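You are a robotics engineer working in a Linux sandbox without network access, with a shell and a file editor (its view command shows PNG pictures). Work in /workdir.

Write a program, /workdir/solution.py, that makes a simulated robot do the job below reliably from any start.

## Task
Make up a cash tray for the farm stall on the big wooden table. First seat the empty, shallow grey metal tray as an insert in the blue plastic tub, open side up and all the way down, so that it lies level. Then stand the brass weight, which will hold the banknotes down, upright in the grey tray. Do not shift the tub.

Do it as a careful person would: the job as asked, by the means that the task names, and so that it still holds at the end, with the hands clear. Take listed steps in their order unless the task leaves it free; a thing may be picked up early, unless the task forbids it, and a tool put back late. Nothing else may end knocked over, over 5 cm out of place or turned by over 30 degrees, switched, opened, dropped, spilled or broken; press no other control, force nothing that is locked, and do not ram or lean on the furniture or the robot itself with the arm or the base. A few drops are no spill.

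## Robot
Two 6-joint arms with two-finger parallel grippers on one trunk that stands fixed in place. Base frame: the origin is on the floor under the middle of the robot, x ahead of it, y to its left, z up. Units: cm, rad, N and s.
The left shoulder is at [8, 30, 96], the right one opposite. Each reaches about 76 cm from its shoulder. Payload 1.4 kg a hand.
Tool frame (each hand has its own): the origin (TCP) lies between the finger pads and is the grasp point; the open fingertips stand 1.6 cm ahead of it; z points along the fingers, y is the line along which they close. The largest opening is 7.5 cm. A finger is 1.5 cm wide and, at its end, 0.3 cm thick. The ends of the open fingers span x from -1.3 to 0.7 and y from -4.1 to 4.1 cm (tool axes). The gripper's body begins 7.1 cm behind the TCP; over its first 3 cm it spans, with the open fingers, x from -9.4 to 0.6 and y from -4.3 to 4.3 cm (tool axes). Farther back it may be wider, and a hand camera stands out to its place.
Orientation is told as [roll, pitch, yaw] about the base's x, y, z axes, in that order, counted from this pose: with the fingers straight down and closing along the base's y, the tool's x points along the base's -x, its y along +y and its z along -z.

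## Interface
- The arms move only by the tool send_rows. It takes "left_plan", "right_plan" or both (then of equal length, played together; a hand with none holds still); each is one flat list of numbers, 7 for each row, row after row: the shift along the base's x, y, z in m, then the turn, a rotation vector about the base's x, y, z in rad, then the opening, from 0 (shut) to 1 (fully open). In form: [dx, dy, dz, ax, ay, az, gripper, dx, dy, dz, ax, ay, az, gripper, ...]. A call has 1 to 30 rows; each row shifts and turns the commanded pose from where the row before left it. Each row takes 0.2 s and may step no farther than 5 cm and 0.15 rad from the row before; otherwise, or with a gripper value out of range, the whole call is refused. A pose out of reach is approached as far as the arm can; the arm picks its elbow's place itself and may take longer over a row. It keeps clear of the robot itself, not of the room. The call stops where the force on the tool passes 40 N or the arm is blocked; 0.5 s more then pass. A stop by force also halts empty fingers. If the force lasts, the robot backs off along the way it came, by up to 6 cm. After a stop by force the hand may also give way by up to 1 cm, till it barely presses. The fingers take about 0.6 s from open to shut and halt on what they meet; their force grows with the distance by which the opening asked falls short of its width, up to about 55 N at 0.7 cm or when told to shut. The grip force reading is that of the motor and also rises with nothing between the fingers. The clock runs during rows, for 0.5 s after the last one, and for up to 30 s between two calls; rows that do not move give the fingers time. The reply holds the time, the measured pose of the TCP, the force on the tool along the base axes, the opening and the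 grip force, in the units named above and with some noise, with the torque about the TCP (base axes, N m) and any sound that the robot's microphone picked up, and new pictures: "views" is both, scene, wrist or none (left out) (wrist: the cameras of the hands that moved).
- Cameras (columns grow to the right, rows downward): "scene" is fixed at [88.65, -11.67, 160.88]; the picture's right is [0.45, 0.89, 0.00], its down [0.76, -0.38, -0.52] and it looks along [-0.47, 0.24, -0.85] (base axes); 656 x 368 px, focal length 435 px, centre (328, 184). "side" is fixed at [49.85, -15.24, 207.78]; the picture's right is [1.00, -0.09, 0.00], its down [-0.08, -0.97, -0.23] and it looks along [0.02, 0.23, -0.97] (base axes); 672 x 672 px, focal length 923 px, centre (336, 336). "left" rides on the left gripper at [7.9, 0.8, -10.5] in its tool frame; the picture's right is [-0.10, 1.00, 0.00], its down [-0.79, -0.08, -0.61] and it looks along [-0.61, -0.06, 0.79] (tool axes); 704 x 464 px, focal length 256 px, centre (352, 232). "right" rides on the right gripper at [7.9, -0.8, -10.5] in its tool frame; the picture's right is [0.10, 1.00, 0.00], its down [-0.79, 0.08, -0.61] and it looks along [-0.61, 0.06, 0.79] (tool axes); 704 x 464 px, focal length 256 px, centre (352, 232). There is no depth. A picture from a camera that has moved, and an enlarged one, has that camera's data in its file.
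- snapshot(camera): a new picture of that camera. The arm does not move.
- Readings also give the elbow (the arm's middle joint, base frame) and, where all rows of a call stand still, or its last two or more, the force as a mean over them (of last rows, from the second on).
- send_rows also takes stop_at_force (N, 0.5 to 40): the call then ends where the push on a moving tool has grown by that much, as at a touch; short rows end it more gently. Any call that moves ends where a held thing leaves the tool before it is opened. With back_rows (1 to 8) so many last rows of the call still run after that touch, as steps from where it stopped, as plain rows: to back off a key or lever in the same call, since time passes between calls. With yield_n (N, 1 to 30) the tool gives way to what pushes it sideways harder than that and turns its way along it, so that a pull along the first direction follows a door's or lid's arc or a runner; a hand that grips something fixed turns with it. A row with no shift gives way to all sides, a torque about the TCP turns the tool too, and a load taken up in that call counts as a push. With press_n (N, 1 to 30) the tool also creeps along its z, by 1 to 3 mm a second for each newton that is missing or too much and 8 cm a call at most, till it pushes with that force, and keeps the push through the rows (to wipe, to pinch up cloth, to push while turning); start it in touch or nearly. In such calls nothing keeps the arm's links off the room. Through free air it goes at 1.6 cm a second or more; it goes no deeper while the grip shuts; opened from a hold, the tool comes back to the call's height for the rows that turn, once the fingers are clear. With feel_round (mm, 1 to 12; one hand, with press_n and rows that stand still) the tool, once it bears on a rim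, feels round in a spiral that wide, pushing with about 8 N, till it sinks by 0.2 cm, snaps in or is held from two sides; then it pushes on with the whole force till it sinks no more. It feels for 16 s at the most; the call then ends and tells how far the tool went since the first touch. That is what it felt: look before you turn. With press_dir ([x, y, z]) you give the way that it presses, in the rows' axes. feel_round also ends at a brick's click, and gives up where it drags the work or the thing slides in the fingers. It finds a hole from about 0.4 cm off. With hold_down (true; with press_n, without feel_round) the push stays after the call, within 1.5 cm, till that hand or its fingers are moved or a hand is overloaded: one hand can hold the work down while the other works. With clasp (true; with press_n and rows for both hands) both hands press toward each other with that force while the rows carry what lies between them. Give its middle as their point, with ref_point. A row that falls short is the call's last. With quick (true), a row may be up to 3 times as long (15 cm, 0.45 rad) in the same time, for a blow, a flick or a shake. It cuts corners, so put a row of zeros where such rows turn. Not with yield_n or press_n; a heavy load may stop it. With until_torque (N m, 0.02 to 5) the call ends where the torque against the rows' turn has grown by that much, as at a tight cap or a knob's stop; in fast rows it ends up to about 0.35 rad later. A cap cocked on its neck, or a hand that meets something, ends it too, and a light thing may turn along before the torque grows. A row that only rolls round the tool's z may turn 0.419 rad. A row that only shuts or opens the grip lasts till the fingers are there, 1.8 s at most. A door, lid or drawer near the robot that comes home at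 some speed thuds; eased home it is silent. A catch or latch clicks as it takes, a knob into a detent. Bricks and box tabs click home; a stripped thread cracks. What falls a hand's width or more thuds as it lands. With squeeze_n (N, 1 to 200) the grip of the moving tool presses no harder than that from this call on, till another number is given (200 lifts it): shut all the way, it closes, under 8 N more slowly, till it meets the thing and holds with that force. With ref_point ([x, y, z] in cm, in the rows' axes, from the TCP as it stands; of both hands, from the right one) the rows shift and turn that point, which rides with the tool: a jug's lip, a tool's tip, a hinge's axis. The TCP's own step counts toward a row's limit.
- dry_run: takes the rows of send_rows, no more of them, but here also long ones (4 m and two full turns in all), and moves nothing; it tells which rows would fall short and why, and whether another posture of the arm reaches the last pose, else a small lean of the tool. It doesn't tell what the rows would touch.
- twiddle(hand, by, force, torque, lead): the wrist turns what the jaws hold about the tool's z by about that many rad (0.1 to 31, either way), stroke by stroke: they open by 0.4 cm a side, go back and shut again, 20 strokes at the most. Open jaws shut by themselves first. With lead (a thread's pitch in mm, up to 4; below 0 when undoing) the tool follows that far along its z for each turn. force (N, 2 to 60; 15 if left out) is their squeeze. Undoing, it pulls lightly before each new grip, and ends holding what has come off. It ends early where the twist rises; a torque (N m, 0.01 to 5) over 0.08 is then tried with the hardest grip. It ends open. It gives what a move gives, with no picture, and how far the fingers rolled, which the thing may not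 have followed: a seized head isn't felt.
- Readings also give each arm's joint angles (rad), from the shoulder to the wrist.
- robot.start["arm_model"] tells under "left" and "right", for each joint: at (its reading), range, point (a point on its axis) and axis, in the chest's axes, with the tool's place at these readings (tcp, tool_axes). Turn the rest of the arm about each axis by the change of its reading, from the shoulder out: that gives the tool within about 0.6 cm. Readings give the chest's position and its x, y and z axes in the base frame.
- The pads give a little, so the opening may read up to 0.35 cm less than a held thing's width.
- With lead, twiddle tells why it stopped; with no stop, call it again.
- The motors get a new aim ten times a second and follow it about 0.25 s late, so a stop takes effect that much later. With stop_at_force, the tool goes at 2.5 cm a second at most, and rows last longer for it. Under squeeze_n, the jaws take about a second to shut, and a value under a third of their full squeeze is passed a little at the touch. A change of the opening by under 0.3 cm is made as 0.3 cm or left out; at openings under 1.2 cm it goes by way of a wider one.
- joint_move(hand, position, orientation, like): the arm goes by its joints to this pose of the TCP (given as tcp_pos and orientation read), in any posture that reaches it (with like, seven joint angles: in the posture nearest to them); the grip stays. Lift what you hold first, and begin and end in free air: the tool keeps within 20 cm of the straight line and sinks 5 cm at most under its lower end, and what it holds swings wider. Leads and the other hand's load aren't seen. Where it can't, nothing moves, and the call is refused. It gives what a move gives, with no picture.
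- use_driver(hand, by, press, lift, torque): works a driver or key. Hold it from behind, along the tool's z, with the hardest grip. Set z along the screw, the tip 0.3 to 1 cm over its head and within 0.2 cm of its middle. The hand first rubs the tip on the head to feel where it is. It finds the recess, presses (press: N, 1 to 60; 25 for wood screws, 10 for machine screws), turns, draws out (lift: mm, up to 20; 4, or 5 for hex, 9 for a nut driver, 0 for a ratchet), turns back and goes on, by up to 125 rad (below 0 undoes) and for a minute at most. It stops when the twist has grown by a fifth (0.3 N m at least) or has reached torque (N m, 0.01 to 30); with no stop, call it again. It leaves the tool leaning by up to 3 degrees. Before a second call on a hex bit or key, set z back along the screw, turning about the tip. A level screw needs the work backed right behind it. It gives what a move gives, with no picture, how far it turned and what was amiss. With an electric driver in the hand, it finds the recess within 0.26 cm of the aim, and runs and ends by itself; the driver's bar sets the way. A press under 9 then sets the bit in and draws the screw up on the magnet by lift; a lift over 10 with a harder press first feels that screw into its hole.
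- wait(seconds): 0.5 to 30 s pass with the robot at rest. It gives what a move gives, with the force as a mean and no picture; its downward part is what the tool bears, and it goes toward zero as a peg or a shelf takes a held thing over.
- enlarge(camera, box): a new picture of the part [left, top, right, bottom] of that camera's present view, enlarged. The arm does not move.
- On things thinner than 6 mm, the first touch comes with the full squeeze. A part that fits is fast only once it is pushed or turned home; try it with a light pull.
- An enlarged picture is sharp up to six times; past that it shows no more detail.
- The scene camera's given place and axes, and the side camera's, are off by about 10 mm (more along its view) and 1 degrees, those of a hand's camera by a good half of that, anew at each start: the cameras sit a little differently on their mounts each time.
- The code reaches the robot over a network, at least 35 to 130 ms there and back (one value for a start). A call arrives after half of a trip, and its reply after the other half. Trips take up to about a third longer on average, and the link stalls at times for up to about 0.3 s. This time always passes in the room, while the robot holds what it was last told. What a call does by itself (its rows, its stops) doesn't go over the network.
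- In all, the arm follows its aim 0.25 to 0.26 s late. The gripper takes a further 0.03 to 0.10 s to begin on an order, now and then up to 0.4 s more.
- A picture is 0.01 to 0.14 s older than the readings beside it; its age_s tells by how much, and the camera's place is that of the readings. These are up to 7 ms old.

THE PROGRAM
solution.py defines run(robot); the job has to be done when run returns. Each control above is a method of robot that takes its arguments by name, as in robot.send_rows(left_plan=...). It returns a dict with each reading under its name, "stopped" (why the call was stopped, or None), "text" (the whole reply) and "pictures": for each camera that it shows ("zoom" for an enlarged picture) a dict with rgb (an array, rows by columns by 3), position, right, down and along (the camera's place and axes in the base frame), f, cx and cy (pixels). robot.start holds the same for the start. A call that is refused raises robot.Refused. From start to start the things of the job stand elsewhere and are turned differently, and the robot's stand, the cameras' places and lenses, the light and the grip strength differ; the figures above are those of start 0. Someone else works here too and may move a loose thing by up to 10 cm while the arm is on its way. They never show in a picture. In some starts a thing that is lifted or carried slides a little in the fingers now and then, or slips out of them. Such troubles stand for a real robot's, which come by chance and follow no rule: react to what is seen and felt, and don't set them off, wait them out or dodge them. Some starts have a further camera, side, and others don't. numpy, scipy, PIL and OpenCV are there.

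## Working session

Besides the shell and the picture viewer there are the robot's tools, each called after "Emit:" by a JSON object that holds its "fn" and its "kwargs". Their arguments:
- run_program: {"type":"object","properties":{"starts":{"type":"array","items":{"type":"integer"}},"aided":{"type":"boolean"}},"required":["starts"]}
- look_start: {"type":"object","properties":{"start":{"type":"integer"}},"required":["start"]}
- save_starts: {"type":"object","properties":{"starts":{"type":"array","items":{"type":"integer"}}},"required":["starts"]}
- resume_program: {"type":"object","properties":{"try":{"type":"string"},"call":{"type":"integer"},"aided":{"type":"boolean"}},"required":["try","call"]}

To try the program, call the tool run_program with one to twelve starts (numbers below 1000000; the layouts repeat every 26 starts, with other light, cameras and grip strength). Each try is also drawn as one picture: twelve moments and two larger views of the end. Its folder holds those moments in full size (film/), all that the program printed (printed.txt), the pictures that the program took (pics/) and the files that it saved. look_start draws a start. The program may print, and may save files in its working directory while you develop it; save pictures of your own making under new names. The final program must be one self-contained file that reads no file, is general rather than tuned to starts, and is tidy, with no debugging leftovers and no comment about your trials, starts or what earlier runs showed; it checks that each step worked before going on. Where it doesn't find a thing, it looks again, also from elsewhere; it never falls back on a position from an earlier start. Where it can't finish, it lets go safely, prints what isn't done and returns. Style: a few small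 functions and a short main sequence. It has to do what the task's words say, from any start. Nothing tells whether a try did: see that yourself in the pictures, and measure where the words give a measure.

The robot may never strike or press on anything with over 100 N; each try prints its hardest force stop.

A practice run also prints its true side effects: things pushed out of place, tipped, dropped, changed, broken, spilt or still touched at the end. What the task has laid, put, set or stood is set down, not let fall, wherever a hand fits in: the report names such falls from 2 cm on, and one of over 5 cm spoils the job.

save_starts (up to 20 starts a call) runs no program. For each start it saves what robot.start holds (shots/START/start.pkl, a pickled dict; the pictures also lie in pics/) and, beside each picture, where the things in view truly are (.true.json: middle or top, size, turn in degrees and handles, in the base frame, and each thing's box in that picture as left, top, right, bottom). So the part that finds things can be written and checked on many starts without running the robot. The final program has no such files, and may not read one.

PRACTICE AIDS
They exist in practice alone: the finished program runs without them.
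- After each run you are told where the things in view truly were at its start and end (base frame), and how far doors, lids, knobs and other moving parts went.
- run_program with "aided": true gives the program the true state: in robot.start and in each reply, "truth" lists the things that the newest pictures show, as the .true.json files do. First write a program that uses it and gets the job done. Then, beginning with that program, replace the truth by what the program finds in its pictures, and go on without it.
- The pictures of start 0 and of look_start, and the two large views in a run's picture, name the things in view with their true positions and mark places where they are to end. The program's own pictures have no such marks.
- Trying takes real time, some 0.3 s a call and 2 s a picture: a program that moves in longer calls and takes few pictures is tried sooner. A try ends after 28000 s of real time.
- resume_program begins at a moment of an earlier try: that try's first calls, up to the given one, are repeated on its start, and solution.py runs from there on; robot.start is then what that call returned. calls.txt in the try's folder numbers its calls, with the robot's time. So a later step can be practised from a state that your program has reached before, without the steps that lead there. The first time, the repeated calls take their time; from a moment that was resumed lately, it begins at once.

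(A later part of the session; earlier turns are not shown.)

```bash
cd /workdir; wc -l dev/*.py; sed -n 1,360p dev/core.py
```

```text
    10 dev/calls.py
    27 dev/carve.py
    23 dev/carve2.py
    34 dev/carve3.py
    61 dev/chain.py
    19 dev/chroma.py
   992 dev/core.py
   891 dev/core_011.py
    23 dev/data.py
   114 dev/debug.py
    18 dev/err.py
    22 dev/events.py
   121 dev/exp_aided.py
    18 dev/fing.py
    23 dev/fing2.py
    23 dev/kin.py
    13 dev/mont.py
    25 dev/reach.py
    34 dev/reach2.py
    27 dev/rep.py
    15 dev/resume.py
    28 dev/shape.py
    28 dev/shape2.py
     6 dev/showlog.py
    13 dev/slips.py
    18 dev/t.py
    16 dev/tdet.py
    18 dev/tips.py
    18 dev/tlook.py
    31 dev/tplan.py
   256 dev/vis.py
  2965 total
"""Seat the grey tray in the blue tub, then stand the brass weight in the tray.

The things are found by colour and placed exactly by fitting their outlines to edges in the pictures.
The same fit tells where a hand truly is, and what it holds, so each approach is corrected as it goes.
Lengths are in cm, and poses are 4 x 4 matrices in the base frame.
"""
import itertools
from collections import namedtuple
from operator import itemgetter

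import cv2
import numpy as np
from scipy.spatial.transform import Rotation

DEG = np.pi / 180
UP = np.array([0.0, 0.0, 1.0])
TABLE = 80.0
CARRY = TABLE + 8.0  # height of a carried thing's foot

# A shape is made of convex parts, each a stack of rounded rectangles: (height, half length, half width, corner radius).
SHAPES = {
    "tub": [[(0.0, 8.3, 5.3, 1.5), (0.4, 8.9, 5.9, 2.1), (5.5, 10.0, 7.0, 2.6)]],
    "tray": [[(0.0, 7.0, 5.0, 0.5), (0.45, 7.3, 5.3, 0.8), (1.85, 7.5, 5.5, 1.2), (2.0, 7.4, 5.4, 1.1)]],
    "weight": [[(0.0, 2.15, 2.15, 2.15), (3.65, 2.15, 2.15, 2.15), (4.3, 0.8, 0.8, 0.8)],
               [(4.9, 0.8, 0.8, 0.8), (5.2, 1.2, 1.2, 1.2), (5.95, 1.05, 1.05, 1.05)]],
}
KNOB = np.array([0.0, 0.0, 5.55])
WALL = 0.25
RIM = {"tub": WALL, "tray": 0.12}  # how far inside its outer edge the near rim shows
FLOOR = {"tub": 0.4, "tray": 0.35}
ORDER = list(SHAPES)
GOES_IN = {"tray": "tub", "weight": "tray"}
# Ranges of log(red / green) and log(green / blue), counted from those of the table's wood.
HUES = {"tub": [(-9.0, -0.29), (-9.0, -0.22)], "tray": [(-0.28, -0.06), (-0.5, -0.11)], "weight": [(-0.1, 0.27), (0.17, 9.0)]}

# Cuts through a finger, in the tool frame: (z, least x, greatest x, thickness).
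FINGER = [(1.6, -0.8, 0.6, 0.18), (-0.7, -2.6, 0.6, 0.45), (-3.7, -5.0, 0.6, 1.6), (-6.6, -9.4, 0.6, 2.7)]
CAMERA = np.array([8.5, 0.0, -11.5])
FULLY_OPEN = 7.5
# Finger openings for coming to a thing on the table, for one in the tub, and the range read while it is held.
Jaws = namedtuple("Jaws", "wide narrow least most")
HOVER = {"tray": (6.0, 2.3), "weight": (7.5, 4.5)}  # heights over the grasp from which the hand looks on its way down
JAWS = {"tray": Jaws(3.2, 0.9, 0.1, 0.7), "weight": Jaws(FULLY_OPEN, 5.8, 1.2, 4.8)}

# How far a pose may stray from where it is expected: x, y, z and the turns about them.
FIRM = np.repeat([1e-3, 1e-5], 3)
RESTING = np.array([0.5, 0.5, 1e-3, 1e-5, 1e-5, 2.5 * DEG])
LOOSE = np.repeat([0.6, 4 * DEG], 3)
TAKEN = {"tray": np.repeat([0.4, 3 * DEG], 3), "weight": np.repeat([0.4, 0.4 * DEG], 3)}
HELD = {"tray": np.array([0.1, 0.04, 0.1, 0.6 * DEG, 2 * DEG, 0.6 * DEG]), "weight": TAKEN["weight"]}
FIXED_CAMERA = np.repeat([1.2, 0.9 * DEG], 3)
HAND_CAMERA = np.repeat([0.6, 0.6 * DEG], 3)
HAND_UNSEEN = np.repeat([1.2, 4 * DEG], 3)
HAND_SEEN = np.repeat([0.7, 2.5 * DEG], 3)
LEAST_SHAKE = np.repeat([0.9, 2 * DEG], 3)


class Trouble(Exception):
    """A step did not work out."""


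class Moved(Trouble):
    """A thing is no longer where it stood."""


class Dropped(Trouble):
    """A thing has left the fingers."""


# ---------------------------------------------------------------- geometry

def frame(position=(0, 0, 0), axes=np.eye(3)):
    pose = np.eye(4)
    pose[:3, :3], pose[:3, 3] = axes, position
    return pose


def turn(rotvec):
    return Rotation.from_rotvec(rotvec).as_matrix()


def tool_axes(yaw, lean, tilt=0.0):
    """Fingers down, leant forward in their own plane, tilted across it, and turned about the vertical."""
    return Rotation.from_euler("ZXY", [yaw, tilt, -lean]).as_matrix() * [-1, 1, -1]


def apply(pose, points):
    return points @ pose[..., :3, :3].swapaxes(-1, -2) + pose[..., None, :3, 3]


def nudged(pose, step):
    return frame(pose[:3, 3] + step[:3], turn(step[3:]) @ pose[:3, :3])


def gap(pose, origin):
    """The shift and the turn that lead from the origin to the pose."""
    return np.r_[pose[:3, 3] - origin[:3, 3], Rotation.from_matrix(pose[:3, :3] @ origin[:3, :3].T).as_rotvec()]


def raised(pose, height):
    return frame(height * UP) @ pose


def lying(pose):
    return pose[2, 2] < 0.5


def ring(z, a, b, r):
    angle = (np.arange(4)[:, None] * 90 + np.linspace(0, 90, 7)) * DEG
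    x = np.array([[1], [-1], [-1], [1]]) * (a - r) + r * np.cos(angle)
    y = np.array([[1], [1], [-1], [-1]]) * (b - r) + r * np.sin(angle)
    return np.c_[x.ravel(), y.ravel(), np.full(x.size, z)]


def box(xs, ys, zs):
    return np.array(list(itertools.product(xs, ys, zs)), float)


def ball(centre, radius):
    return centre + radius * np.r_[np.eye(3), -np.eye(3), box(*[(-0.6, 0.6)] * 3)]


def spread(corners, spacing=0.5):
    """Evenly spaced points on a closed line, and the line's direction at each."""
    corners = np.r_[corners, corners[:1]]
    run = np.r_[0, np.cumsum(np.linalg.norm(np.diff(corners, axis=0), axis=1))]
    places = np.arange(0, run[-1], spacing) + np.array([[-0.1], [0], [0.1]])
    before, points, after = np.stack([np.interp(places % run[-1], run, c) for c in corners.T], -1)
    return points, after - before


def depth_inside(name, points):
    """How far points, given in a shape's frame, lie inside the outer face of its side wall."""
    heights, *sizes = np.array(SHAPES[name][0]).T
    a, b, r = (np.interp(points[..., 2], heights, size) for size in sizes)
    dx, dy = np.abs(points[..., 0]) - a + r, np.abs(points[..., 1]) - b + r
    return r - np.hypot(np.maximum(dx, 0), np.maximum(dy, 0)) - np.minimum(np.maximum(dx, dy), 0)


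def over(holder, pose):
    """Whether a pose lies within a holder's rim, seen from above."""
    return depth_inside(holder.name, apply(np.linalg.inv(holder.pose), pose[:3, 3] + 6 * UP))[0] > 0


def distance_to(thing, points):
    """The distance of points from a thing's walls."""
    points = apply(np.linalg.inv(thing.pose), points)
    depth = depth_inside(thing.name, points)
    beside = np.abs(depth - WALL / 2) - WALL / 2 if thing.name in FLOOR else -depth
    return np.hypot(np.maximum(beside, 0), np.maximum(points[..., 2] - SHAPES[thing.name][-1][-1][0], 0))


def finger_parts(opening):
    return [np.vstack([box((x0, x1), side * (opening / 2 + np.array([0, thick])), [z]) for z, x0, x1, thick in cuts])
            for side in (1, -1) for cuts in zip(FINGER, FINGER[1:])]


def hand_parts(opening):
    return finger_parts(opening) + [box((-9.5, 0.9), (-4.6, 4.6), (-6.6, -9.0))]


def hand_skin(opening):
    """Points on the edges of the fingers, the gripper's body and the camera, in the tool frame."""
    z, back, front, thick = np.transpose(FINGER)
    y = opening / 2 + 1.2 * thick + 0.05
    finger = spread(np.r_[np.c_[front, y, z], np.c_[back, y, z][::-1]])[0]
    body = spread(np.array([(0.9, 4.6, -6.6), (0.9, -4.6, -6.6), (-9.5, -4.6, -6.6), (-9.5, 4.6, -6.6)]), 1.5)[0]
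    return np.r_[finger, finger * [1, -1, 1], body, box(range(8), [0], [-11.2]), ball(CAMERA, 2.1)]


# ---------------------------------------------------------------- seeing

class Belief:
    """A pose that pictures may correct. With a parent, it is expected to move along with that."""

    def __init__(self, pose, sigma, name=None, parts=None):
        self.pose, self.sigma, self.name, self.parent, self.grasp = pose, sigma, name, None, None
        self.parts = parts or [np.vstack([ring(*cut) for cut in part]) for part in SHAPES.get(name, [])]


def camera_pose(picture):
    axes = np.c_[picture["right"], picture["down"], picture["along"]]
    return frame(picture["position"], Rotation.from_matrix(axes).as_matrix())


class View:
    """A picture, whose camera rides at `mount` on the pose `carrier`."""

    def __init__(self, picture, carrier, mount=np.eye(4)):
        self.carrier, self.mount = carrier, mount
        self.f, self.centre = picture["f"], np.array([picture["cx"], picture["cy"]]) - 0.5
        light = np.log(cv2.GaussianBlur(picture["rgb"].astype(np.float32), (0, 0), 1.0) + 10)
        self.colour = np.dstack([-np.diff(light), light[..., 1]])  # the two hues, and brightness
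        self.free = np.zeros(light.shape[:2], np.uint8)
        self.free[3:-3, 3:-3] = 1

    @property
    def camera(self):
        return self.carrier.pose @ self.mount

    def project(self, points):
        local = apply(np.linalg.inv(self.camera), points)
        return self.f * local[..., :2] / np.maximum(local[..., 2:], 0.1) + self.centre, local[..., 2]

    def blank(self, parts, margin):
        """Leave out what these convex parts cover."""
        for part in parts:
            pixels, depth = self.project(part)
            if (depth > 1).sum() > 2:
                hull = cv2.convexHull(pixels[depth > 1].astype(np.int32))
                cv2.fillConvexPoly(self.free, hull, 0)
                cv2.polylines(self.free, [hull], True, 0, int(2 * margin * self.f / max(depth.max(), 10)) + 1)

    def top_view(self, height):
        """Hues and brightness on GRID at this height, counted from the wood's; NaN where it is not seen."""
        pixels = self.project(GRID + height * UP)[0]
        colour = np.where(sample(self.free, pixels)[..., None] > 0, sample(self.colour, pixels), np.nan)
        middle = colour[(abs(GRID[..., 0] - 62) < 12) & (abs(GRID[..., 1]) < 45) & ~np.isnan(colour[..., 0])]
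        return colour - (np.median(middle, axis=0) if len(middle) else np.nan)


CELL = 0.5
GRID = np.stack(np.meshgrid(np.arange(32, 88, CELL), np.arange(-72, 72, CELL), TABLE, indexing="ij"), -1)[:, :, 0]


def sample(layer, pixels):
    pixels = pixels.astype(np.float32)
    return cv2.remap(layer, pixels[..., 0], pixels[..., 1], cv2.INTER_LINEAR, borderMode=cv2.BORDER_REPLICATE)


def footprint(name, yaw, margin):
    """A thing's outline from above, grown by the margin, in cells of GRID."""
    cells = np.arange(-15, 15.1, CELL)
    points = box(cells, cells, [1.85 if name == "weight" else 9]) @ turn(yaw * UP)
    return (depth_inside(name, points) > -margin).reshape(len(cells), -1).astype(np.float32)


def guesses(view, name, count=3):
    """The poses on the table where a patch of the thing's colour and size stands out most."""
    hues, (least, most) = view.top_view({"tub": 4.0, "tray": 1.5, "weight": 3.0}[name])[..., :2], np.transpose(HUES[name])
    alike = ((hues > least) & (hues < most)).all(2).astype(np.float32)
    yaws = [0.0] if name == "weight" else np.arange(0, 180, 7.5) * DEG
    scores = []
    for yaw in yaws:
        inner, outer = footprint(name, yaw, 0), footprint(name, yaw, 2.5) - footprint(name, yaw, 0.7)
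        scores.append(cv2.filter2D(alike, -1, inner / inner.sum() - outer / outer.sum(), borderType=cv2.BORDER_CONSTANT))
    scores = np.array(scores)
    for _ in range(count):
        k, i, j = np.unravel_index(scores.argmax(), scores.shape)
        if scores[k, i, j] > 0.3:
            yield frame(GRID[i, j], turn(yaws[k] * UP)), scores[k, i, j]
        scores[:, np.linalg.norm(GRID - GRID[i, j], axis=2) < 5] = 0


def postures(name, pose):
    """The ways in which a thing that seems to stand at this pose may have come to rest after a fall."""
    level = [turn(yaw * UP)[:, 0] for yaw in np.arange(0, 360, 30 if name == "weight" else 90) * DEG]
    if name == "weight":
        return [pose] + [pose @ frame(2.15 * UP, turn(90 * DEG * axis)) @ frame(-2.5 * UP) for axis in level]
    return [pose] + [pose @ frame(height * UP, turn(angle * DEG * axis)) for axis in level for height, angle in ((1.5, 14), (3, 28))]


def hidden_by(thing, points, eye):
    """Which of the points a thing covers, seen from the eye."""
    points, eye = np.split(apply(np.linalg.inv(thing.pose), np.vstack([points, eye])), [-1])
    top = SHAPES[thing.name][0][-1]
    rays = (eye - points) / np.linalg.norm(eye - points, axis=1, keepdims=True)
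    path = points[:, None] + np.arange(0.5, 20, 0.35)[:, None] * rays[:, None]
    near = (np.abs(path - top[0] / 2 * UP) < [top[1] + 1.6, top[2] + 1.6, top[0] / 2]).all(2)
    depth = depth_inside(thing.name, path[near])
    near[near] = (depth > -0.2) & ((depth < 0.4) | (path[near][:, 2] < 0.4))
    return near.any(1)


def outline(view, thing, others):
    """A thing's visible edge points (in its frame), their normals in the picture, and how much brightness counts."""
    eye, lines, hulls = view.camera[:3, 3], [], []
    for part in thing.parts:
        pixels, depth = view.project(apply(thing.pose, part))
        if (depth > 1).sum() < 4:
            return [], [], []
        part, pixels = part[depth > 1], pixels[depth > 1].astype(np.float32)
        order = cv2.convexHull(pixels, returnPoints=False)[:, 0]
        lines.append(spread(part[order]))
        hulls.append(pixels[order])
    if thing.name in FLOOR:  # the near half of the rim shows against the inside
        z, *sizes = SHAPES[thing.name][0][-1]
        points, ways = spread(ring(z, *np.subtract(sizes, RIM[thing.name])))
        sight = apply(np.linalg.inv(thing.pose), eye) - points
        near = (np.cross(ways, UP) * sight).sum(1) > 0.3 * np.linalg.norm(ways, axis=1) * np.linalg.norm(sight, axis=1)
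        lines.append((points[near], ways[near]))
    source = np.concatenate([np.full(len(line[0]), i) for i, line in enumerate(lines)])
    points, ways = (np.vstack(column) for column in zip(*lines))
    pixels, ahead = view.project(apply(thing.pose, np.array([points, points + ways])))[0]
    normals = (ahead - pixels)[:, ::-1] * [1, -1] / (np.linalg.norm(ahead - pixels, axis=1, keepdims=True) + 1e-9)
    seen = sample(view.free, pixels[None])[0] > 0
    for i, hull in enumerate(hulls if len(hulls) > 1 else []):
        seen &= (source == i) | [cv2.pointPolygonTest(hull, tuple(p), False) < 0 for p in pixels + 2 * normals]
    for other in others:
        if other is not thing and seen.any():
            seen[seen] = ~hidden_by(other, apply(thing.pose, points[seen]), eye)
    shade = np.where((source < len(hulls)) & (thing.name in SHAPES), 0.12, 0.4)
    return points[seen], normals[seen], shade[seen]


def nearest_edges(view, pixels, normals, shade, reach):
    """For each point, the offset and the clearness (0 to 1) of the best edge within about `reach` pixels."""
    half = int(min(2 * reach.max(), 70)) + 4
    offsets = np.arange(-half, half + 1)
    line = pixels[:, None] + offsets[:, None] * normals[:, None]
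    colour = sum(sample(view.colour, line + (normals[:, ::-1] * [k, -k])[:, None]) for k in (-2, 0, 2)) / 3
    step = colour[:, 3:] - colour[:, :-3]
    step = np.hypot(step[..., :2].sum(2), shade[:, None] * step[..., 2]) * sample(view.free, line)[:, 1:-2]
    before, here, after = step[:, :-2], step[:, 1:-1], step[:, 2:]
    peak = (here >= before) & (here > after)
    place = offsets[2:-3] + 0.5 + peak * 0.5 * (before - after) / np.minimum(before + after - 2 * here, -1e-6)
    clear = peak * here ** 2 / (here ** 2 + 0.1 ** 2)
    best = np.arange(len(pixels)), (clear * np.exp(-0.5 * (place / reach[:, None]) ** 2)).argmax(1)
    return place[best], clear[best]


def leverage(pose, points, directions):
    """How a small shift and turn of a pose move points that ride on it, along these directions."""
    return np.c_[directions, np.cross(points - pose[:3, 3], directions)]


def edge_terms(view, thing, edges, reach):
    """Least-squares terms that pull an outline onto the picture's edges, and how well each point sits."""
    points, normals, shade = edges
    points = apply(thing.pose, points)
    pixels, depth = view.project(points)
    scale = view.f / np.maximum(depth, 1)
    offset, clear = nearest_edges(view, pixels, normals, shade, np.maximum(reach * scale, 1.5))
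    miss = offset / scale
    trust = 0.7 * np.sqrt(clear / (1 + (2 * miss / reach) ** 2)) / np.hypot(0.1 + reach / 2, 1.5 / scale)
    pulls = np.c_[normals, -(normals * (pixels - view.centre)).sum(1) / view.f] @ view.camera[:3, :3].T * trust[:, None]
    slopes = {thing: leverage(thing.pose, points, pulls), view.carrier: -leverage(view.carrier.pose, points, pulls)}
    return (slopes, miss * trust), clear * np.exp(-0.5 * (miss / np.hypot(0.1, 1 / scale)) ** 2)


def prior_terms(belief, homes):
    """Least-squares terms that hold a pose near where it is expected, and what its straying costs."""
    miss, slopes = gap(homes[belief], belief.pose), {belief: np.eye(6)}
    if belief.parent in homes:  # a held thing slides about the grasp point, along the tool's axes
        tool, axes = belief.parent.pose, belief.parent.pose[:3, :3].T
        gripped = belief.pose @ np.linalg.inv(homes[belief]) @ homes[belief.parent]
        miss = (gap(tool, gripped).reshape(2, 3) @ axes.T).ravel()
        slopes = {key: sign * np.r_[leverage(key.pose, tool[:3, 3], axes), np.c_[0 * axes, axes]]
                  for key, sign in ((belief, 1), (belief.parent, -1))}
    surprise = 1 + ((miss / belief.sigma) ** 2).sum() / 12
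    trust = np.diag(1 / belief.sigma) / np.sqrt(surprise)
    return ({key: trust @ slope for key, slope in slopes.items()}, trust @ miss), 6 * np.log(surprise)


def settle(views, things, homes, screens):
    """Move the things and the cameras till the outlines lie on edges; gives a score and each outline's support."""
    for reach in (1.5, 0.9, 0.45, 0.2):
        outlines = {(view, thing): outline(view, thing, things + screens) for view in views for thing in things}
        for _ in range(3):
            found = {key: edge_terms(*key, edges, reach) for key, edges in outlines.items() if len(edges[0])}
```

```bash
cd /workdir; sed -n 360,700p dev/core.py
```

```text
            found = {key: edge_terms(*key, edges, reach) for key, edges in outlines.items() if len(edges[0])}
            priors = [prior_terms(belief, homes) for belief in homes]
            terms = [term for term, _ in priors + list(found.values())]
            J = np.vstack([np.hstack([slopes.get(b, np.zeros((len(miss), 6))) for b in homes]) for slopes, miss in terms])
            steps = np.linalg.solve(J.T @ J, J.T @ np.concatenate([miss for _, miss in terms]))
            for belief, step in zip(homes, steps.reshape(-1, 6)):
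                belief.pose = nudged(belief.pose, step)
    support = {key: sits for key, (_, sits) in found.items()}
    return sum((sits - 0.3).sum() for sits in support.values()) - sum(cost for _, cost in priors), support


def refine(views, things, tries, screens=()):
    """Settle several times, each time with another pose shaken, and keep the best outcome. Screens only hide things."""
    homes = {belief: belief.pose for belief in [view.carrier for view in views] + things}
    shaky = itertools.cycle([belief for belief in homes if belief.sigma is not FIRM and belief.sigma is not RESTING])
    noise, best = np.random.default_rng(0), (-np.inf, {}, homes)
    for _ in range(tries):
        score, support = settle(views, things, homes, list(screens))
        if score > best[0]:
            best = score, support, {belief: belief.pose for belief in homes}
        shaken = next(shaky)
        shake = noise.normal(size=6) * np.maximum(shaken.sigma, LEAST_SHAKE) * (shaken.sigma > FIRM)
        move = nudged(homes[shaken], shake) @ np.linalg.inv(best[2][shaken])
        for belief, pose in best[2].items():
            belief.pose = move @ pose if shaken in (belief, belief.parent) else pose
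    for belief, pose in best[2].items():
        belief.pose = pose
    return best[1]


def sureness(support, thing, views):
    """The share of a thing's visible outline that lies on edges, and the number of its points."""
    sits = np.concatenate([support.get((view, thing), []) for view in views])
    return sits.sum() / (len(sits) + 4), len(sits)


# ---------------------------------------------------------------- arms

class Arm:
    """One arm. It tracks its commanded pose (aim), its read pose, and how the true pose differs from that."""

    def __init__(self, robot, name):
        self.robot, self.name = robot, name
        self.base = np.add(robot.start["chest position"], robot.start["arm_model"][name]["point"][0]) * [1, 1, 0]
        self.base[2] = robot.start["chest position"][2]
        self.side = np.sign(self.base[1])
        self.note(robot.start)
        self.aim, self.opening, self.held = self.read, FULLY_OPEN, None
        self.shift, self.twist, self.seen_at, self.origin = np.eye(4), np.eye(4), None, None
        self.mount = self.given_mount = np.linalg.inv(self.read) @ camera_pose(robot.start["pictures"][name])

    def note(self, reply):
        axes = Rotation.from_euler("xyz", reply[self.name + "_orientation"]).as_matrix() @ tool_axes(0, 0)
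        self.read = frame(reply[self.name + "_tcp_pos"], axes)
        self.width, self.elbow = reply[self.name + "_opening"], np.array(reply[self.name + "_elbow"])

    @property
    def pose(self):
        return self.shift @ self.read @ self.twist

    @property
    def sigma(self):
        """The farther the hand has gone since it was placed by sight, the less sure its pose is."""
        if self.seen_at is None:
            return HAND_UNSEEN
        distance, angle = np.linalg.norm(gap(self.read, self.seen_at).reshape(2, 3), axis=1)
        return HAND_SEEN * min(0.3 + distance / 30 + angle / 1.5, 1)

    def as_read(self, pose):
        return np.linalg.inv(self.shift) @ pose @ self.twist.T

    def learn(self, true_pose):
        self.shift = frame(true_pose[:3, 3] - self.read[:3, 3])
        self.twist, self.seen_at = frame(axes=self.read[:3, :3].T @ true_pose[:3, :3]), self.read

    def parts(self):
        """Convex parts that cover the hand and the forearm, in the base frame."""
        wrist, out, pitch = self.wrist(self.pose)
        link = frame(self.base + wrist, tool_axes(np.arctan2(out[1], out[0]), pitch))
        motor, joint = (apply(link, box(xs, (-3.5, 3.5), zs)) for xs, zs in (((-9.5, 3), (-4, 3.5)), ((-3, 4), (-11, 0))))
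        neck = np.r_[ball(np.array([-4.4, 0, -9]), 3.3), ball(np.array([-4.4, 0, -16]), 3.3)]
        camera = np.r_[ball(CAMERA, 2.1), ball(np.array([-1, 0, -12]), 1)]
        parts = [apply(self.pose, part) for part in hand_parts(self.width) + [neck, camera]]
        return parts + [motor, np.r_[joint, ball(self.elbow, 5)]]

    def wrist(self, poses):
        """For these tool poses: the wrist's place from the base, the level direction of that, and the wrist's pitch."""
        place = apply(poses, np.array([[-4.4, 0, -16.65]]))[..., 0, :] - self.base
        out = place * [1, 1, 0] / np.linalg.norm(place[..., :2], axis=-1, keepdims=True)
        return place, out, np.arctan2((poses[..., :3, 2] * out).sum(-1), -poses[..., 2, 2])

    def margin(self, poses):
        """By about how many cm read poses lie inside the arm's reach and the range of its wrist."""
        upper, fore, x = 26.4, 25.2, poses[..., :3, 0]
        wrist, out, pitch = self.wrist(poses)
        r, h = (wrist * out).sum(-1) - 2 - 7.4 * np.sin(pitch), wrist[..., 2] + 7.4 * np.cos(pitch)
        span = np.hypot(r, h)
        slope = np.arctan2(r, h) + np.arccos(np.clip((fore ** 2 + span ** 2 - upper ** 2) / (2 * fore * span), -1, 1))
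        roll = np.arccos(np.clip(-(x * (out * np.cos(pitch)[..., None] + UP * np.sin(pitch)[..., None])).sum(-1), -1, 1))
        return np.minimum.reduce([upper + fore - span, 20 * (slope + pitch - 1.365), 20 * (2.06 - roll)])

    def polar(self, pose):
        """A pose as bearing, radius and height from the arm's base, yaw from that bearing, lean and tilt."""
        x, y, z = pose[:3, 3] - self.base
        bearing = np.arctan2(y, x)
        yaw, tilt, pitch = Rotation.from_matrix(turn(-bearing * UP) @ pose[:3, :3] * [-1, 1, -1]).as_euler("ZXY")
        return np.array([bearing, np.hypot(x, y), z, yaw, -pitch, tilt])

    def from_polar(self, bearing, radius, z, yaw, lean, tilt):
        """The inverse of polar, drawn in toward the base or leant forward as far as reach demands."""
        for give in np.arange(0, 15, 0.25):
            for r, leant in ((radius - give, lean), (radius, lean + 3 * DEG * give)):
                pose = frame(self.base + [r * np.cos(bearing), r * np.sin(bearing), z], tool_axes(bearing + yaw, leant, tilt))
                if self.margin(pose) > 0.2:
                    return pose
        raise Trouble(f"the {self.name} arm cannot reach the pose")

    def send(self, aims, **options):
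        for first in range(0, len(aims), 30):
            rows = []
            for aim in aims[first:first + 30]:
                step, self.aim = gap(aim, self.aim), aim
                rows += [*step[:3] / 100, *step[3:], self.opening / FULLY_OPEN]
            reply = self.robot.send_rows(**{self.name + "_plan": [float(value) for value in rows]}, **options)
            self.note(reply)
            if reply["stopped"]:
                self.aim = self.read
            if self.held and (self.width < JAWS[self.held.name].least or "left the tool" in (reply["stopped"] or "")):
                name, self.held = self.held.name, None
                raise Dropped(f"the {name} slipped out of the fingers")
            if reply["stopped"]:
                raise Trouble(reply["stopped"])

    def glide(self, aim, pace):
        """Lead the aim round the arm's base to a new one, by at most `pace` cm a row."""
        start, end = self.polar(self.aim), self.polar(aim)
        for count in range(1, 200):
            aims = [self.from_polar(*values) for values in np.linspace(start, end, count + 1)[1:]]
            steps = np.array([gap(b, a) for a, b in zip([self.aim] + aims, aims)]).reshape(-1, 2, 3)
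            if (np.linalg.norm(steps, axis=2) <= [pace, 0.035 * pace]).all():
                return self.send(aims)
        raise Trouble(f"the {self.name} arm has no smooth way to the pose")

    def move(self, pose, pace=1.0, rounds=3):
        """Bring the true tool pose here. The aim keeps its lead over the reading, which makes up for sag."""
        goal = self.as_read(pose)
        for _ in range(rounds):
            if (np.linalg.norm(gap(goal, self.read).reshape(2, 3), axis=1) < [0.18, 0.8 * DEG]).all():
                break
            swing = turn((self.polar(goal)[0] - self.polar(self.read)[0]) * UP)
            lead = gap(self.aim, self.read).reshape(2, 3) @ swing.T
            most = np.array([[3.5, 3.5, 7.5], [0.2] * 3] if self.held else [[1.0, 1.0, 1.5], [0.04] * 3])
            self.glide(nudged(goal, np.clip(lead, np.maximum(-most, [-9, -9, -1.2]), most).ravel()), pace)

    def grip(self, opening, squeeze=200):
        self.opening = opening
        self.send([self.aim] * 2, squeeze_n=squeeze)

    def carry(self, pose, pace=1.0):
        """Bring the held thing here."""
        self.move(pose @ np.linalg.inv(self.held.grasp), pace)

    def set_down(self, pose, opening):
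        """Lower the held thing till its support bears it, and let go."""
        self.carry(raised(pose, 0.15), pace=0.6)
        self.glide(raised(self.read, -0.5), pace=0.7)
        self.held.pose, self.held.sigma = self.pose @ self.held.grasp, LOOSE
        self.release(opening)

    def release(self, opening):
        self.held, start = None, self.pose
        self.grip(opening)
        self.move(raised(start, 1.5), rounds=2)
        self.move(raised(start, 7.5), rounds=1)

    def carry_back(self):
        """Bring the held thing over the spot that it was taken from."""
        for pose in (self.pose @ self.held.grasp, self.origin):
            self.carry(raised(pose, CARRY - pose[2, 3]), pace=1.5)

    def travel(self, pose):
        """Move the empty hand to a pose by way of a height that clears the things."""
        for stop in (self.pose, pose):
            if stop[2, 3] < TABLE + 11:
                self.move(raised(stop, TABLE + 11 - stop[2, 3]), 3.5 if stop is pose else 1.5, rounds=1)
        self.move(pose, 3.5, rounds=2)

    def park(self):
        if self.opening == 0:
            self.release(1.0)
        pose = frame([24, 47 * self.side, 100], tool_axes(0.6 * self.side, 20 * DEG))
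        if np.linalg.norm(gap(pose, self.pose)[:3]) > 3:
            self.travel(pose)


# ---------------------------------------------------------------- the table and what is on it

class World:
    """The cameras, the arms, and what is known of the things."""

    def __init__(self, robot):
        self.robot, self.things, self.bare = robot, {}, None
        self.snags = []  # where a hand's camera was when a move went wrong
        self.arms = [Arm(robot, "left"), Arm(robot, "right")]
        self.cameras = {name: Belief(camera_pose(picture), FIRM) for name, picture in robot.start["pictures"].items()
                        if name in ("scene", "side")}

    @property
    def busy(self):
        """The arm that holds something, if any."""
        return next((arm for arm in self.arms if arm.held), None)

    def fixed_views(self, around=None):
        """New views of the fixed cameras: whole, or enlarged around a point."""
        views = []
        for name, camera in self.cameras.items():
            if around is None:
                view = View(self.robot.snapshot(camera=name)["pictures"][name], camera)
            else:
                whole = View(self.robot.start["pictures"][name], camera)
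                pixels = whole.project(ball(around, 15))[0]
                corners = np.clip([pixels.min(0), pixels.max(0)], 0, whole.free.shape[::-1]).astype(int)
                if (corners[1] - corners[0]).min() < 40:
                    continue
                view = View(self.robot.enlarge(camera=name, box=corners.ravel().tolist())["pictures"]["zoom"], camera)
            view.blank([part for arm in self.arms for part in arm.parts()], 0.8)
            views.append(view)
        return views

    def hand_picture(self, arm):
        picture = self.robot.snapshot(camera=arm.name)["pictures"][arm.name]
        arm.read = camera_pose(picture) @ np.linalg.inv(arm.given_mount)
        return picture

    def hand_view(self, arm):
        view = View(self.hand_picture(arm), Belief(arm.pose, arm.sigma), arm.mount)
        view.blank([apply(arm.pose, part) for part in hand_parts(arm.width)], 0.3)
        return view

    def survey(self, arm, y):
        """Hold the open hand over the table; place its camera by the fingers, and the hand by the known things."""
        arm.opening = FULLY_OPEN
        arm.travel(frame([47, y, TABLE + 16], tool_axes(np.arctan2(y - arm.base[1], 41), 15 * DEG)))
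        view = View(self.hand_picture(arm), Belief(arm.given_mount, HAND_CAMERA))
        view.free[300:] = 0
        fingers = Belief(np.eye(4), FIRM, parts=finger_parts(arm.width))
        if sureness(refine([view], [fingers], 20), fingers, [view])[0] > 0.65:
            arm.mount = view.carrier.pose
        view, things = self.hand_view(arm), [Belief(thing.pose, FIRM, name) for name, thing in self.things.items()]
        support = refine([view], things, 40)
        if any(sureness(support, thing, [view])[0] > 0.6 for thing in things if thing.name != "weight"):
            arm.learn(view.carrier.pose)
        return view

    def acquaint(self, arm):
        """Survey with an arm that has not done so yet."""
        for y in (24, 12, 34):
            if arm.mount is arm.given_mount or arm.seen_at is None:
                self.survey(arm, y * arm.side)
        arm.park()

    def detect(self, name, views):
        """Search the views for a thing that stands on the table."""
        found = []
        for view in views:
            still = Belief(view.carrier.pose, FIRM)
            view.carrier, carrier = still, view.carrier
            for pose, likeness in guesses(view, name):
                thing = Belief(pose, np.array([1, 1, 0.7, DEG, DEG, 5 * DEG]), name)
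                sure = sureness(refine([view], [thing], 4), thing, [view])[0]
                if sure > 0.38:
                    found.append((sure + likeness, thing.pose))
            view.carrier = carrier
        if found:
            self.things[name] = Belief(max(found, key=itemgetter(0))[1], LOOSE, name)
            self.level(name)
        return bool(found)

    def level(self, name):
        """Take a thing that stands about level, or a lying weight, to rest on whatever floor is under it."""
        thing, height = self.things[name], TABLE
        for other in self.things.values():
            if ORDER.index(other.name) < ORDER.index(name) and over(other, thing.pose):
                height = max(height, other.pose[2, 3] + FLOOR[other.name])
        (x, y, _), axis = thing.pose[:3, 3], thing.pose[:3, 2]
        if axis[2] > np.cos(5 * DEG):
            yaw = np.arctan2(thing.pose[1, 0], thing.pose[0, 0])
            thing.pose, thing.sigma = frame([x, y, height], turn(yaw * UP)), RESTING
        elif name == "weight" and lying(thing.pose):
            axes = turn(np.arctan2(axis[1], axis[0]) * UP) @ turn([0, 90 * DEG, 0])
            thing.pose, thing.sigma = frame([x, y, height + 2.15], axes), RESTING

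    def examine(self, name):
        """Tell from enlarged views whether a thing stands, leans or lies."""
        thing, holders = self.things[name], [Belief(self.things[other].pose, FIRM, other) for other in ORDER[:ORDER.index(name)]]
        views, found = self.fixed_views(thing.pose[:3, 3] + UP), []
        for pose in postures(name, thing.pose):
            trial = Belief(pose, np.array([1, 1, 0.7, *[DEG if name == "weight" else 5 * DEG] * 2, 8 * DEG]), name)
            sure = sureness(refine(views, [trial], 3, holders), trial, views)[0]
            found.append((sure + 0.05 * (pose is thing.pose), trial.pose))
        thing.pose, thing.sigma = max(found, key=itemgetter(0))[1], LOOSE
        self.level(name)

    def find(self, name, views):
        """Look for a thing in the fixed cameras' views, then with the free hands from several places."""
        self.things.pop(name, None)
        if self.detect(name, views):
            return
        for y, arm in itertools.product((24, 6, 42), [arm for arm in self.arms if not arm.held]):
            views = [self.survey(arm, y * arm.side)]
            arm.park()
            if self.detect(name, views + self.fixed_views()):
                return
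        raise Trouble(f"the {name} is not to be seen")

    def take_stock(self):
        """With the free hands out of the way, find all that is not held, and where the table is bare."""
        for arm in self.arms:
            if not arm.held:
                arm.park()
        views = self.fixed_views()
        for name in SHAPES:
            if not (self.busy and self.busy.held.name == name):
                self.find(name, views)
        if not self.busy:
            wooden = [(abs(view.top_view(0)) < [0.1, 0.14, 0.5]).all(2) for view in views]
            covered = [self.covered(thing, 2.5) for thing in self.things.values()]
            self.bare = cv2.medianBlur(np.any(wooden + covered, axis=0).astype(np.uint8), 5)

    @staticmethod
    def covered(thing, margin):
        """The cells of GRID within the margin of a thing."""
        points = apply(np.linalg.inv(thing.pose), GRID) * [1, 1, 0] + (9 if thing.name in FLOOR else 1) * UP
        return depth_inside(thing.name, points) > -margin

    def calibrate(self):
        """Make the fixed cameras agree with each other and with things that stand on a level table."""
        things = list(self.things.values())
        views = [view for thing in things for view in self.fixed_views(thing.pose[:3, 3] + 2 * UP)]
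        for camera in self.cameras.values():
            camera.sigma = FIXED_CAMERA
```

```bash
cd /workdir; sed -n 700,1000p dev/core.py
```

```text
            camera.sigma = FIXED_CAMERA
        for thing in things:
            thing.sigma = RESTING * [5, 5, 1, 1, 1, 1]
        refine(views, things, 16)
        for belief in things + list(self.cameras.values()):
            belief.sigma = RESTING if belief.name else FIRM

    def look(self, arm, name):
        """Correct a thing, its neighbours and the hand from new pictures, and check that none is far from its place."""
        thing = self.things[name]
        views = self.fixed_views((arm.pose @ thing.grasp if arm.held else thing.pose)[:3, 3] + UP) + [self.hand_view(arm)]
        if arm.held:
            thing.pose = arm.pose @ thing.grasp
        before = {t: t.pose for t in self.things.values() if np.linalg.norm(gap(t.pose, thing.pose)[:2]) < 28}
        hand = views[-1].carrier
        thing.parent = hand if arm.held else None
        support = refine(views, list(before), 20)
        for other, pose in before.items():
            sure, points = sureness(support, other, views)
            shift = gap(np.linalg.inv(hand.pose) @ other.pose, other.grasp)[:3] if other is arm.held else gap(other.pose, pose)[:2]
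            if points > 25 and sure < 0.42 or np.linalg.norm(shift) > 1.5:
                other.pose = pose
                if other is arm.held:
                    raise Trouble(f"the {name} is not seen in the fingers")
                if other is thing or other.name in FLOOR and np.linalg.norm(gap(pose, thing.pose)[:2]) < 8:
                    raise Moved(f"the {other.name} is not where it was")
        arm.learn(hand.pose)
        if arm.held:
            thing.grasp, thing.sigma = np.linalg.inv(arm.pose) @ thing.pose, HELD[name]

    def free_spots(self, name):
        """Poses on bare table, clear of its edge and of the other things, where a thing can be put down."""
        taken = np.any([self.bare == 0] + [self.covered(t, 1.5) for t in self.things.values() if t.name != name], axis=0)
        front = min(apply(thing.pose, thing.parts[0])[:, 0].min() for thing in self.things.values()) + 3
        spots, handy = [], (abs(GRID[..., 1]) < 40) & (GRID[..., 0] > front) & (GRID[..., 0] < 66)
        for yaw in [0.0] if name == "weight" else np.arange(0, 180, 20) * DEG:
            free = handy & (cv2.filter2D(taken.astype(np.float32), -1, footprint(name, yaw, 1.5)) < 0.5)
            spots += [frame(point, turn(yaw * UP)) for point in GRID[::4, ::6][free[::4, ::6]]]
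        return spots

    def in_place(self, name):
        """Whether a thing stands level on the floor of the one that it goes in."""
        holder = self.things[GOES_IN[name]]
        pose = np.linalg.inv(holder.pose) @ self.things[name].pose
        inside = depth_inside(holder.name, apply(pose, ring(*SHAPES[name][0][1]))).min() > -0.3
        return inside and abs(pose[2, 3] - FLOOR[holder.name]) < 0.45 and pose[2, 2] > np.cos(4 * DEG)


# ---------------------------------------------------------------- planning

# Grasps are tool poses in a thing's frame. Each may be used in several ways, as the thing's symmetry allows.
Grasps = namedtuple("Grasps", "tools ways costs")
Plan = namedtuple("Plan", "arm take rest")


def ways_to_use(name, tool):
    """The weight may face anywhere. The tray may face either way, and be tipped up a little about the pinched wall."""
    if name == "weight":
        return [(frame(axes=turn(yaw * UP)), 0) for yaw in np.arange(0, 360, 12) * DEG]
    if name == "knob":
        return [(frame(axes=turn(roll * DEG * UP)), (roll / 20) ** 2) for roll in range(-20, 21, 5)]
    pivot = tool[:3, 3]
    hinge = np.cross(UP, tool[:3, 1]) * np.sign(pivot @ tool[:3, 1])
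    return [(frame(axes=turn(end * UP)) @ frame(pivot, turn(hinge * tip * DEG)) @ frame(-pivot), (tip / 5) ** 2)
            for end in (0, np.pi) for tip in (0, 5, 10)]


def make_grasps(name, choices):
    uses = [ways_to_use(name, tool) for tool, _ in choices]
    return Grasps(np.array([tool for tool, _ in choices]), np.array([[way for way, _ in use] for use in uses]),
                  np.array([[cost + extra for _, extra in use] for use, (_, cost) in zip(uses, choices)]))


def wall_pinch(facing, half, side, lean, along):
    out, yaw = turn(facing * UP)[:, 0], facing - side * 90 * DEG
    height = FLOOR["tray"] + 0.15 + 1.6 * np.cos(lean) + 0.6 * np.sin(lean)
    return frame(half * out + along * tool_axes(yaw, 0)[:, 0] + height * UP, tool_axes(yaw, lean))


def knob_pinch(yaw, lean):
    """A fingertip grasp of the lying weight's knob; the yaw counts from where its top points."""
    axes = turn([0, -90 * DEG, 0]) @ tool_axes(yaw, lean)
    return frame(KNOB - 0.9 * axes[:, 2], axes)


GRASPS = {
    "tray": make_grasps("tray", [(wall_pinch(*wall, side, lean, along), 1.2 * lean ** 2 + 0.3 * along)
                                 for wall in ((0, 7.35), (90 * DEG, 5.35)) for side in (1, -1)
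                                 for lean in np.arange(0, 46, 5) * DEG for along in (0, 2.5)]),
    "weight": make_grasps("weight", [(frame(height * UP, tool_axes(0, lean)), 0.8 * (lean - 20 * DEG) ** 2 + height - 2.4)
                                     for height in (2.4, 3.0) for lean in np.arange(15, 56, 5) * DEG]),
}


KNOB_GRASPS = make_grasps("knob", [(knob_pinch(yaw, lean * DEG), ((lean - best) / 25) ** 2)
                                   for yaw, least, best in ((0, 0, 10), (np.pi, 36, 42)) for lean in range(least, 50, 6)])


def opening_at(world, name, pose):
    """The fingers open less inside the tub, and for the knob of a lying weight."""
    return JAWS[name].narrow if over(world.things["tub"], pose) or lying(pose) else JAWS[name].wide


def effort(world, arm, name, grasps, pose):
    """For each grasp, the least cost of taking or leaving a thing at this pose, and the way to do so."""
    tools = pose @ grasps.ways @ grasps.tools[:, None]
    margin = np.minimum(*(arm.margin(arm.as_read(raised(tools, height))) for height in (0, CARRY - pose[2, 3])))
    cost = np.where(margin > 0.4, grasps.costs + 0.3 * np.maximum(3.5 - margin, 0) ** 2 - 0.02 * np.minimum(margin, 10), np.inf)
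    points = apply(tools[margin > 0.4], hand_skin(opening_at(world, name, pose)))
    room = [distance_to(thing, points).min(1) for thing in world.things.values() if thing.name != name]
    room = np.min(room + [points[:, -14:, 2].min(1) - TABLE - 0.5], axis=0)
    cost[margin > 0.4] += np.where(room > 0.15, 0.25 / np.maximum(room, 0.15) ** 2, np.inf)
    for snag in world.snags:
        cost += 3 * (np.linalg.norm(apply(tools, CAMERA[None])[..., 0, :2] - snag, axis=-1) < 3.5)
    return cost.min(1), grasps.ways[np.arange(len(cost)), cost.argmin(1)]


def goals(world, name):
    """Where in its holder a thing may end, with a cost for lying off the middle."""
    holder = world.things[GOES_IN[name]]
    if name == "tray":
        places = [(x, 0, 0) for x in (-0.7, 0.7)]
    else:
        places = [(x, y, 0.05 * x * x + 0.2 * y * y) for x in (-3, -1.5, 0, 1.5, 3) for y in (-1.2, 0, 1.2)]
    return [(holder.pose @ frame([x, y, FLOOR[holder.name]]), cost) for x, y, cost in places]


def stopovers(world, name, finish):
    """Spots on the table where a thing may be grasped anew, with the cost of going on from there."""
    return [(spot, 2.5 + min((effort(world, arm, name, GRASPS[name], spot)[0] + finish[arm]).min() for arm in world.arms))
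            for spot in world.free_spots(name)]


def plan_move(world, name):
    """The best next move for a thing, held or not: straight to its goal, or else to a stopover."""
    thing, ends = world.things[name], goals(world, name)
    finish = {arm: np.min([effort(world, arm, name, GRASPS[name], end)[0] + cost for end, cost in ends], axis=0)
              for arm in world.arms}
    if world.busy:
        grasps = make_grasps(name, [(np.linalg.inv(thing.grasp), 0)])
        takes = {world.busy: (np.zeros(1), np.eye(4)[None])}
    else:
        grasps = GRASPS[name]
        takes = {arm: effort(world, arm, name, grasps, thing.pose) for arm in world.arms}

    def options(targets):
        for (arm, (taking, takes_by)), (target, cost) in itertools.product(takes.items(), targets):
            leaving, leaves_by = effort(world, arm, name, grasps, target)
            i = (taking + leaving).argmin()
            rest = np.linalg.inv(world.things[GOES_IN[name]].pose) @ target @ leaves_by[i]
            yield taking[i] + leaving[i] + cost, Plan(arm, takes_by[i] @ grasps.tools[i], rest)

    best = min(options(ends), key=itemgetter(0))
    if best[0] > min(costs.min() for costs in finish.values()) + 4:
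        best = min([best, *options(stopovers(world, name, finish))], key=itemgetter(0))
    if best[0] == np.inf:
        raise Trouble(f"no grasp brings the {name} to its place")
    return best[1]


def plan_standing_up(world):
    """The best grasp of the lying weight's knob."""
    options = []
    for arm in world.arms:
        costs, ways = effort(world, arm, "weight", KNOB_GRASPS, world.things["weight"].pose)
        options += [(cost, Plan(arm, way @ tool, None)) for cost, way, tool in zip(costs, ways, KNOB_GRASPS.tools)]
    cost, plan = min(options, key=itemgetter(0))
    if cost == np.inf:
        raise Trouble("no grasp takes the lying weight")
    return plan


# ---------------------------------------------------------------- the job

def seize(world, name, plan, squeeze=200):
    """Come down on a thing in stages and grip it."""
    arm, thing = plan.arm, world.things[name]
    for other in world.arms:
        if other is not arm:
            other.park()
    arm.opening = opening_at(world, name, thing.pose)
    arm.travel(raised(thing.pose @ plan.take, HOVER[name][0]))
    for height in HOVER[name][1:] + (0, 0):
        world.look(arm, name)
        arm.move(raised(thing.pose @ plan.take, height))
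    if np.linalg.norm(gap(arm.pose, thing.pose @ plan.take)[:3]) > 0.9:
        raise Trouble(f"the fingers did not get down to the {name}")
    arm.grip(0, squeeze)
    if not JAWS[name].least < arm.width < JAWS[name].most:
        raise Trouble(f"the fingers missed the {name}")
    arm.held, arm.origin = thing, thing.pose
    thing.sigma, thing.grasp = TAKEN[name], np.linalg.inv(arm.pose) @ thing.pose


def stand_up(world):
    """Pinch the lying weight lightly by its knob and lift that, so that it swings upright, and set it on its foot."""
    plan, pose = plan_standing_up(world), world.things["weight"].pose
    seize(world, "weight", plan, squeeze=7)
    arm, start = plan.arm, plan.arm.pose
    for back, up, rounds in ((0.3, 1.0, 4), (1.3, 2.6, 3), (3.3, 4.4, 5), (3.3, 3.4, 3)):
        arm.move(frame(up * UP - back * pose[:3, 2]) @ start, rounds=rounds)
    arm.glide(raised(arm.read, -0.3), pace=0.7)
    arm.release(JAWS["weight"].narrow)
    world.take_stock()
    world.examine("weight")


def pick(world, name, plan):
    """Grip a thing and lift it level."""
    seize(world, name, plan)
    arm, start = plan.arm, plan.arm.pose
    arm.move(raised(start, 1.0), rounds=6)
    arm.move(raised(start, 3.5))
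    world.look(arm, name)
    arm.carry(raised(arm.origin, CARRY - arm.origin[2, 3]))
    world.look(arm, name)


def put(world, name, plan):
    """Bring the held thing in line over its place, lower it in stages and let go."""
    arm, thing, holder = plan.arm, world.things[name], world.things[GOES_IN[name]]
    for height in (CARRY - (holder.pose @ plan.rest)[2, 3], 5.6, 3.0, 1.2):
        for _ in range(4):
            arm.carry(raised(holder.pose @ plan.rest, height), pace=2.0 if height > 6 else 1.0)
            world.look(arm, name)
            miss = apply(thing.pose, thing.parts[0]) - apply(raised(holder.pose @ plan.rest, height), thing.parts[0])
            if np.linalg.norm(miss[:, :2], axis=1).max() < 0.35 + 0.1 * height and abs(miss[:, 2]).max() < 0.5 + 0.1 * height:
                break
        else:
            raise Trouble(f"the {name} does not come in line with its place")
    arm.set_down(holder.pose @ plan.rest, opening_at(world, name, thing.pose))
    world.look(arm, name)
    world.level(name)


def put_back(world):
    arm = world.busy
    if arm:
        arm.carry_back()
        arm.set_down(arm.origin, opening_at(world, arm.held.name, arm.origin))


def recover(world, name, mishap):
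    """Get back to a known state. A held thing is put back, unless only its holder has moved."""
    print(f"{mishap}; looking again")
    if not isinstance(mishap, (Moved, Dropped)):
        world.snags += [apply(arm.pose, CAMERA)[0, :2] for arm in world.arms]
    if world.busy and isinstance(mishap, Moved):
        world.busy.carry_back()
    else:
        put_back(world)
    world.take_stock()
    if not world.busy:
        world.examine(name)


def bring(world, name):
    """Get a thing into its holder, in as many moves and attempts as it takes."""
    mishap = None
    for _ in range(12):
        try:
            if mishap:
                recover(world, name, mishap)
            if name == "weight" and lying(world.things[name].pose):
                mishap = None
                stand_up(world)
                continue
            if not world.busy:
                if world.in_place(name) and not isinstance(mishap, Dropped):
                    return
                pick(world, name, plan_move(world, name))
            put(world, name, plan_move(world, name))
            mishap = None
        except Trouble as trouble:
            mishap = trouble
    raise Trouble(f"the {name} could not be set in the {GOES_IN[name]} ({mishap})")


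def run(robot):
    world = World(robot)
    try:
        world.take_stock()
        world.calibrate()
        for arm in world.arms:
            world.acquaint(arm)
        bring(world, "tray")
        bring(world, "weight")
        print("done")
    except Trouble as trouble:
        print(f"not done: {trouble}")
        put_back(world)
    for arm in world.arms:
        arm.park()
```

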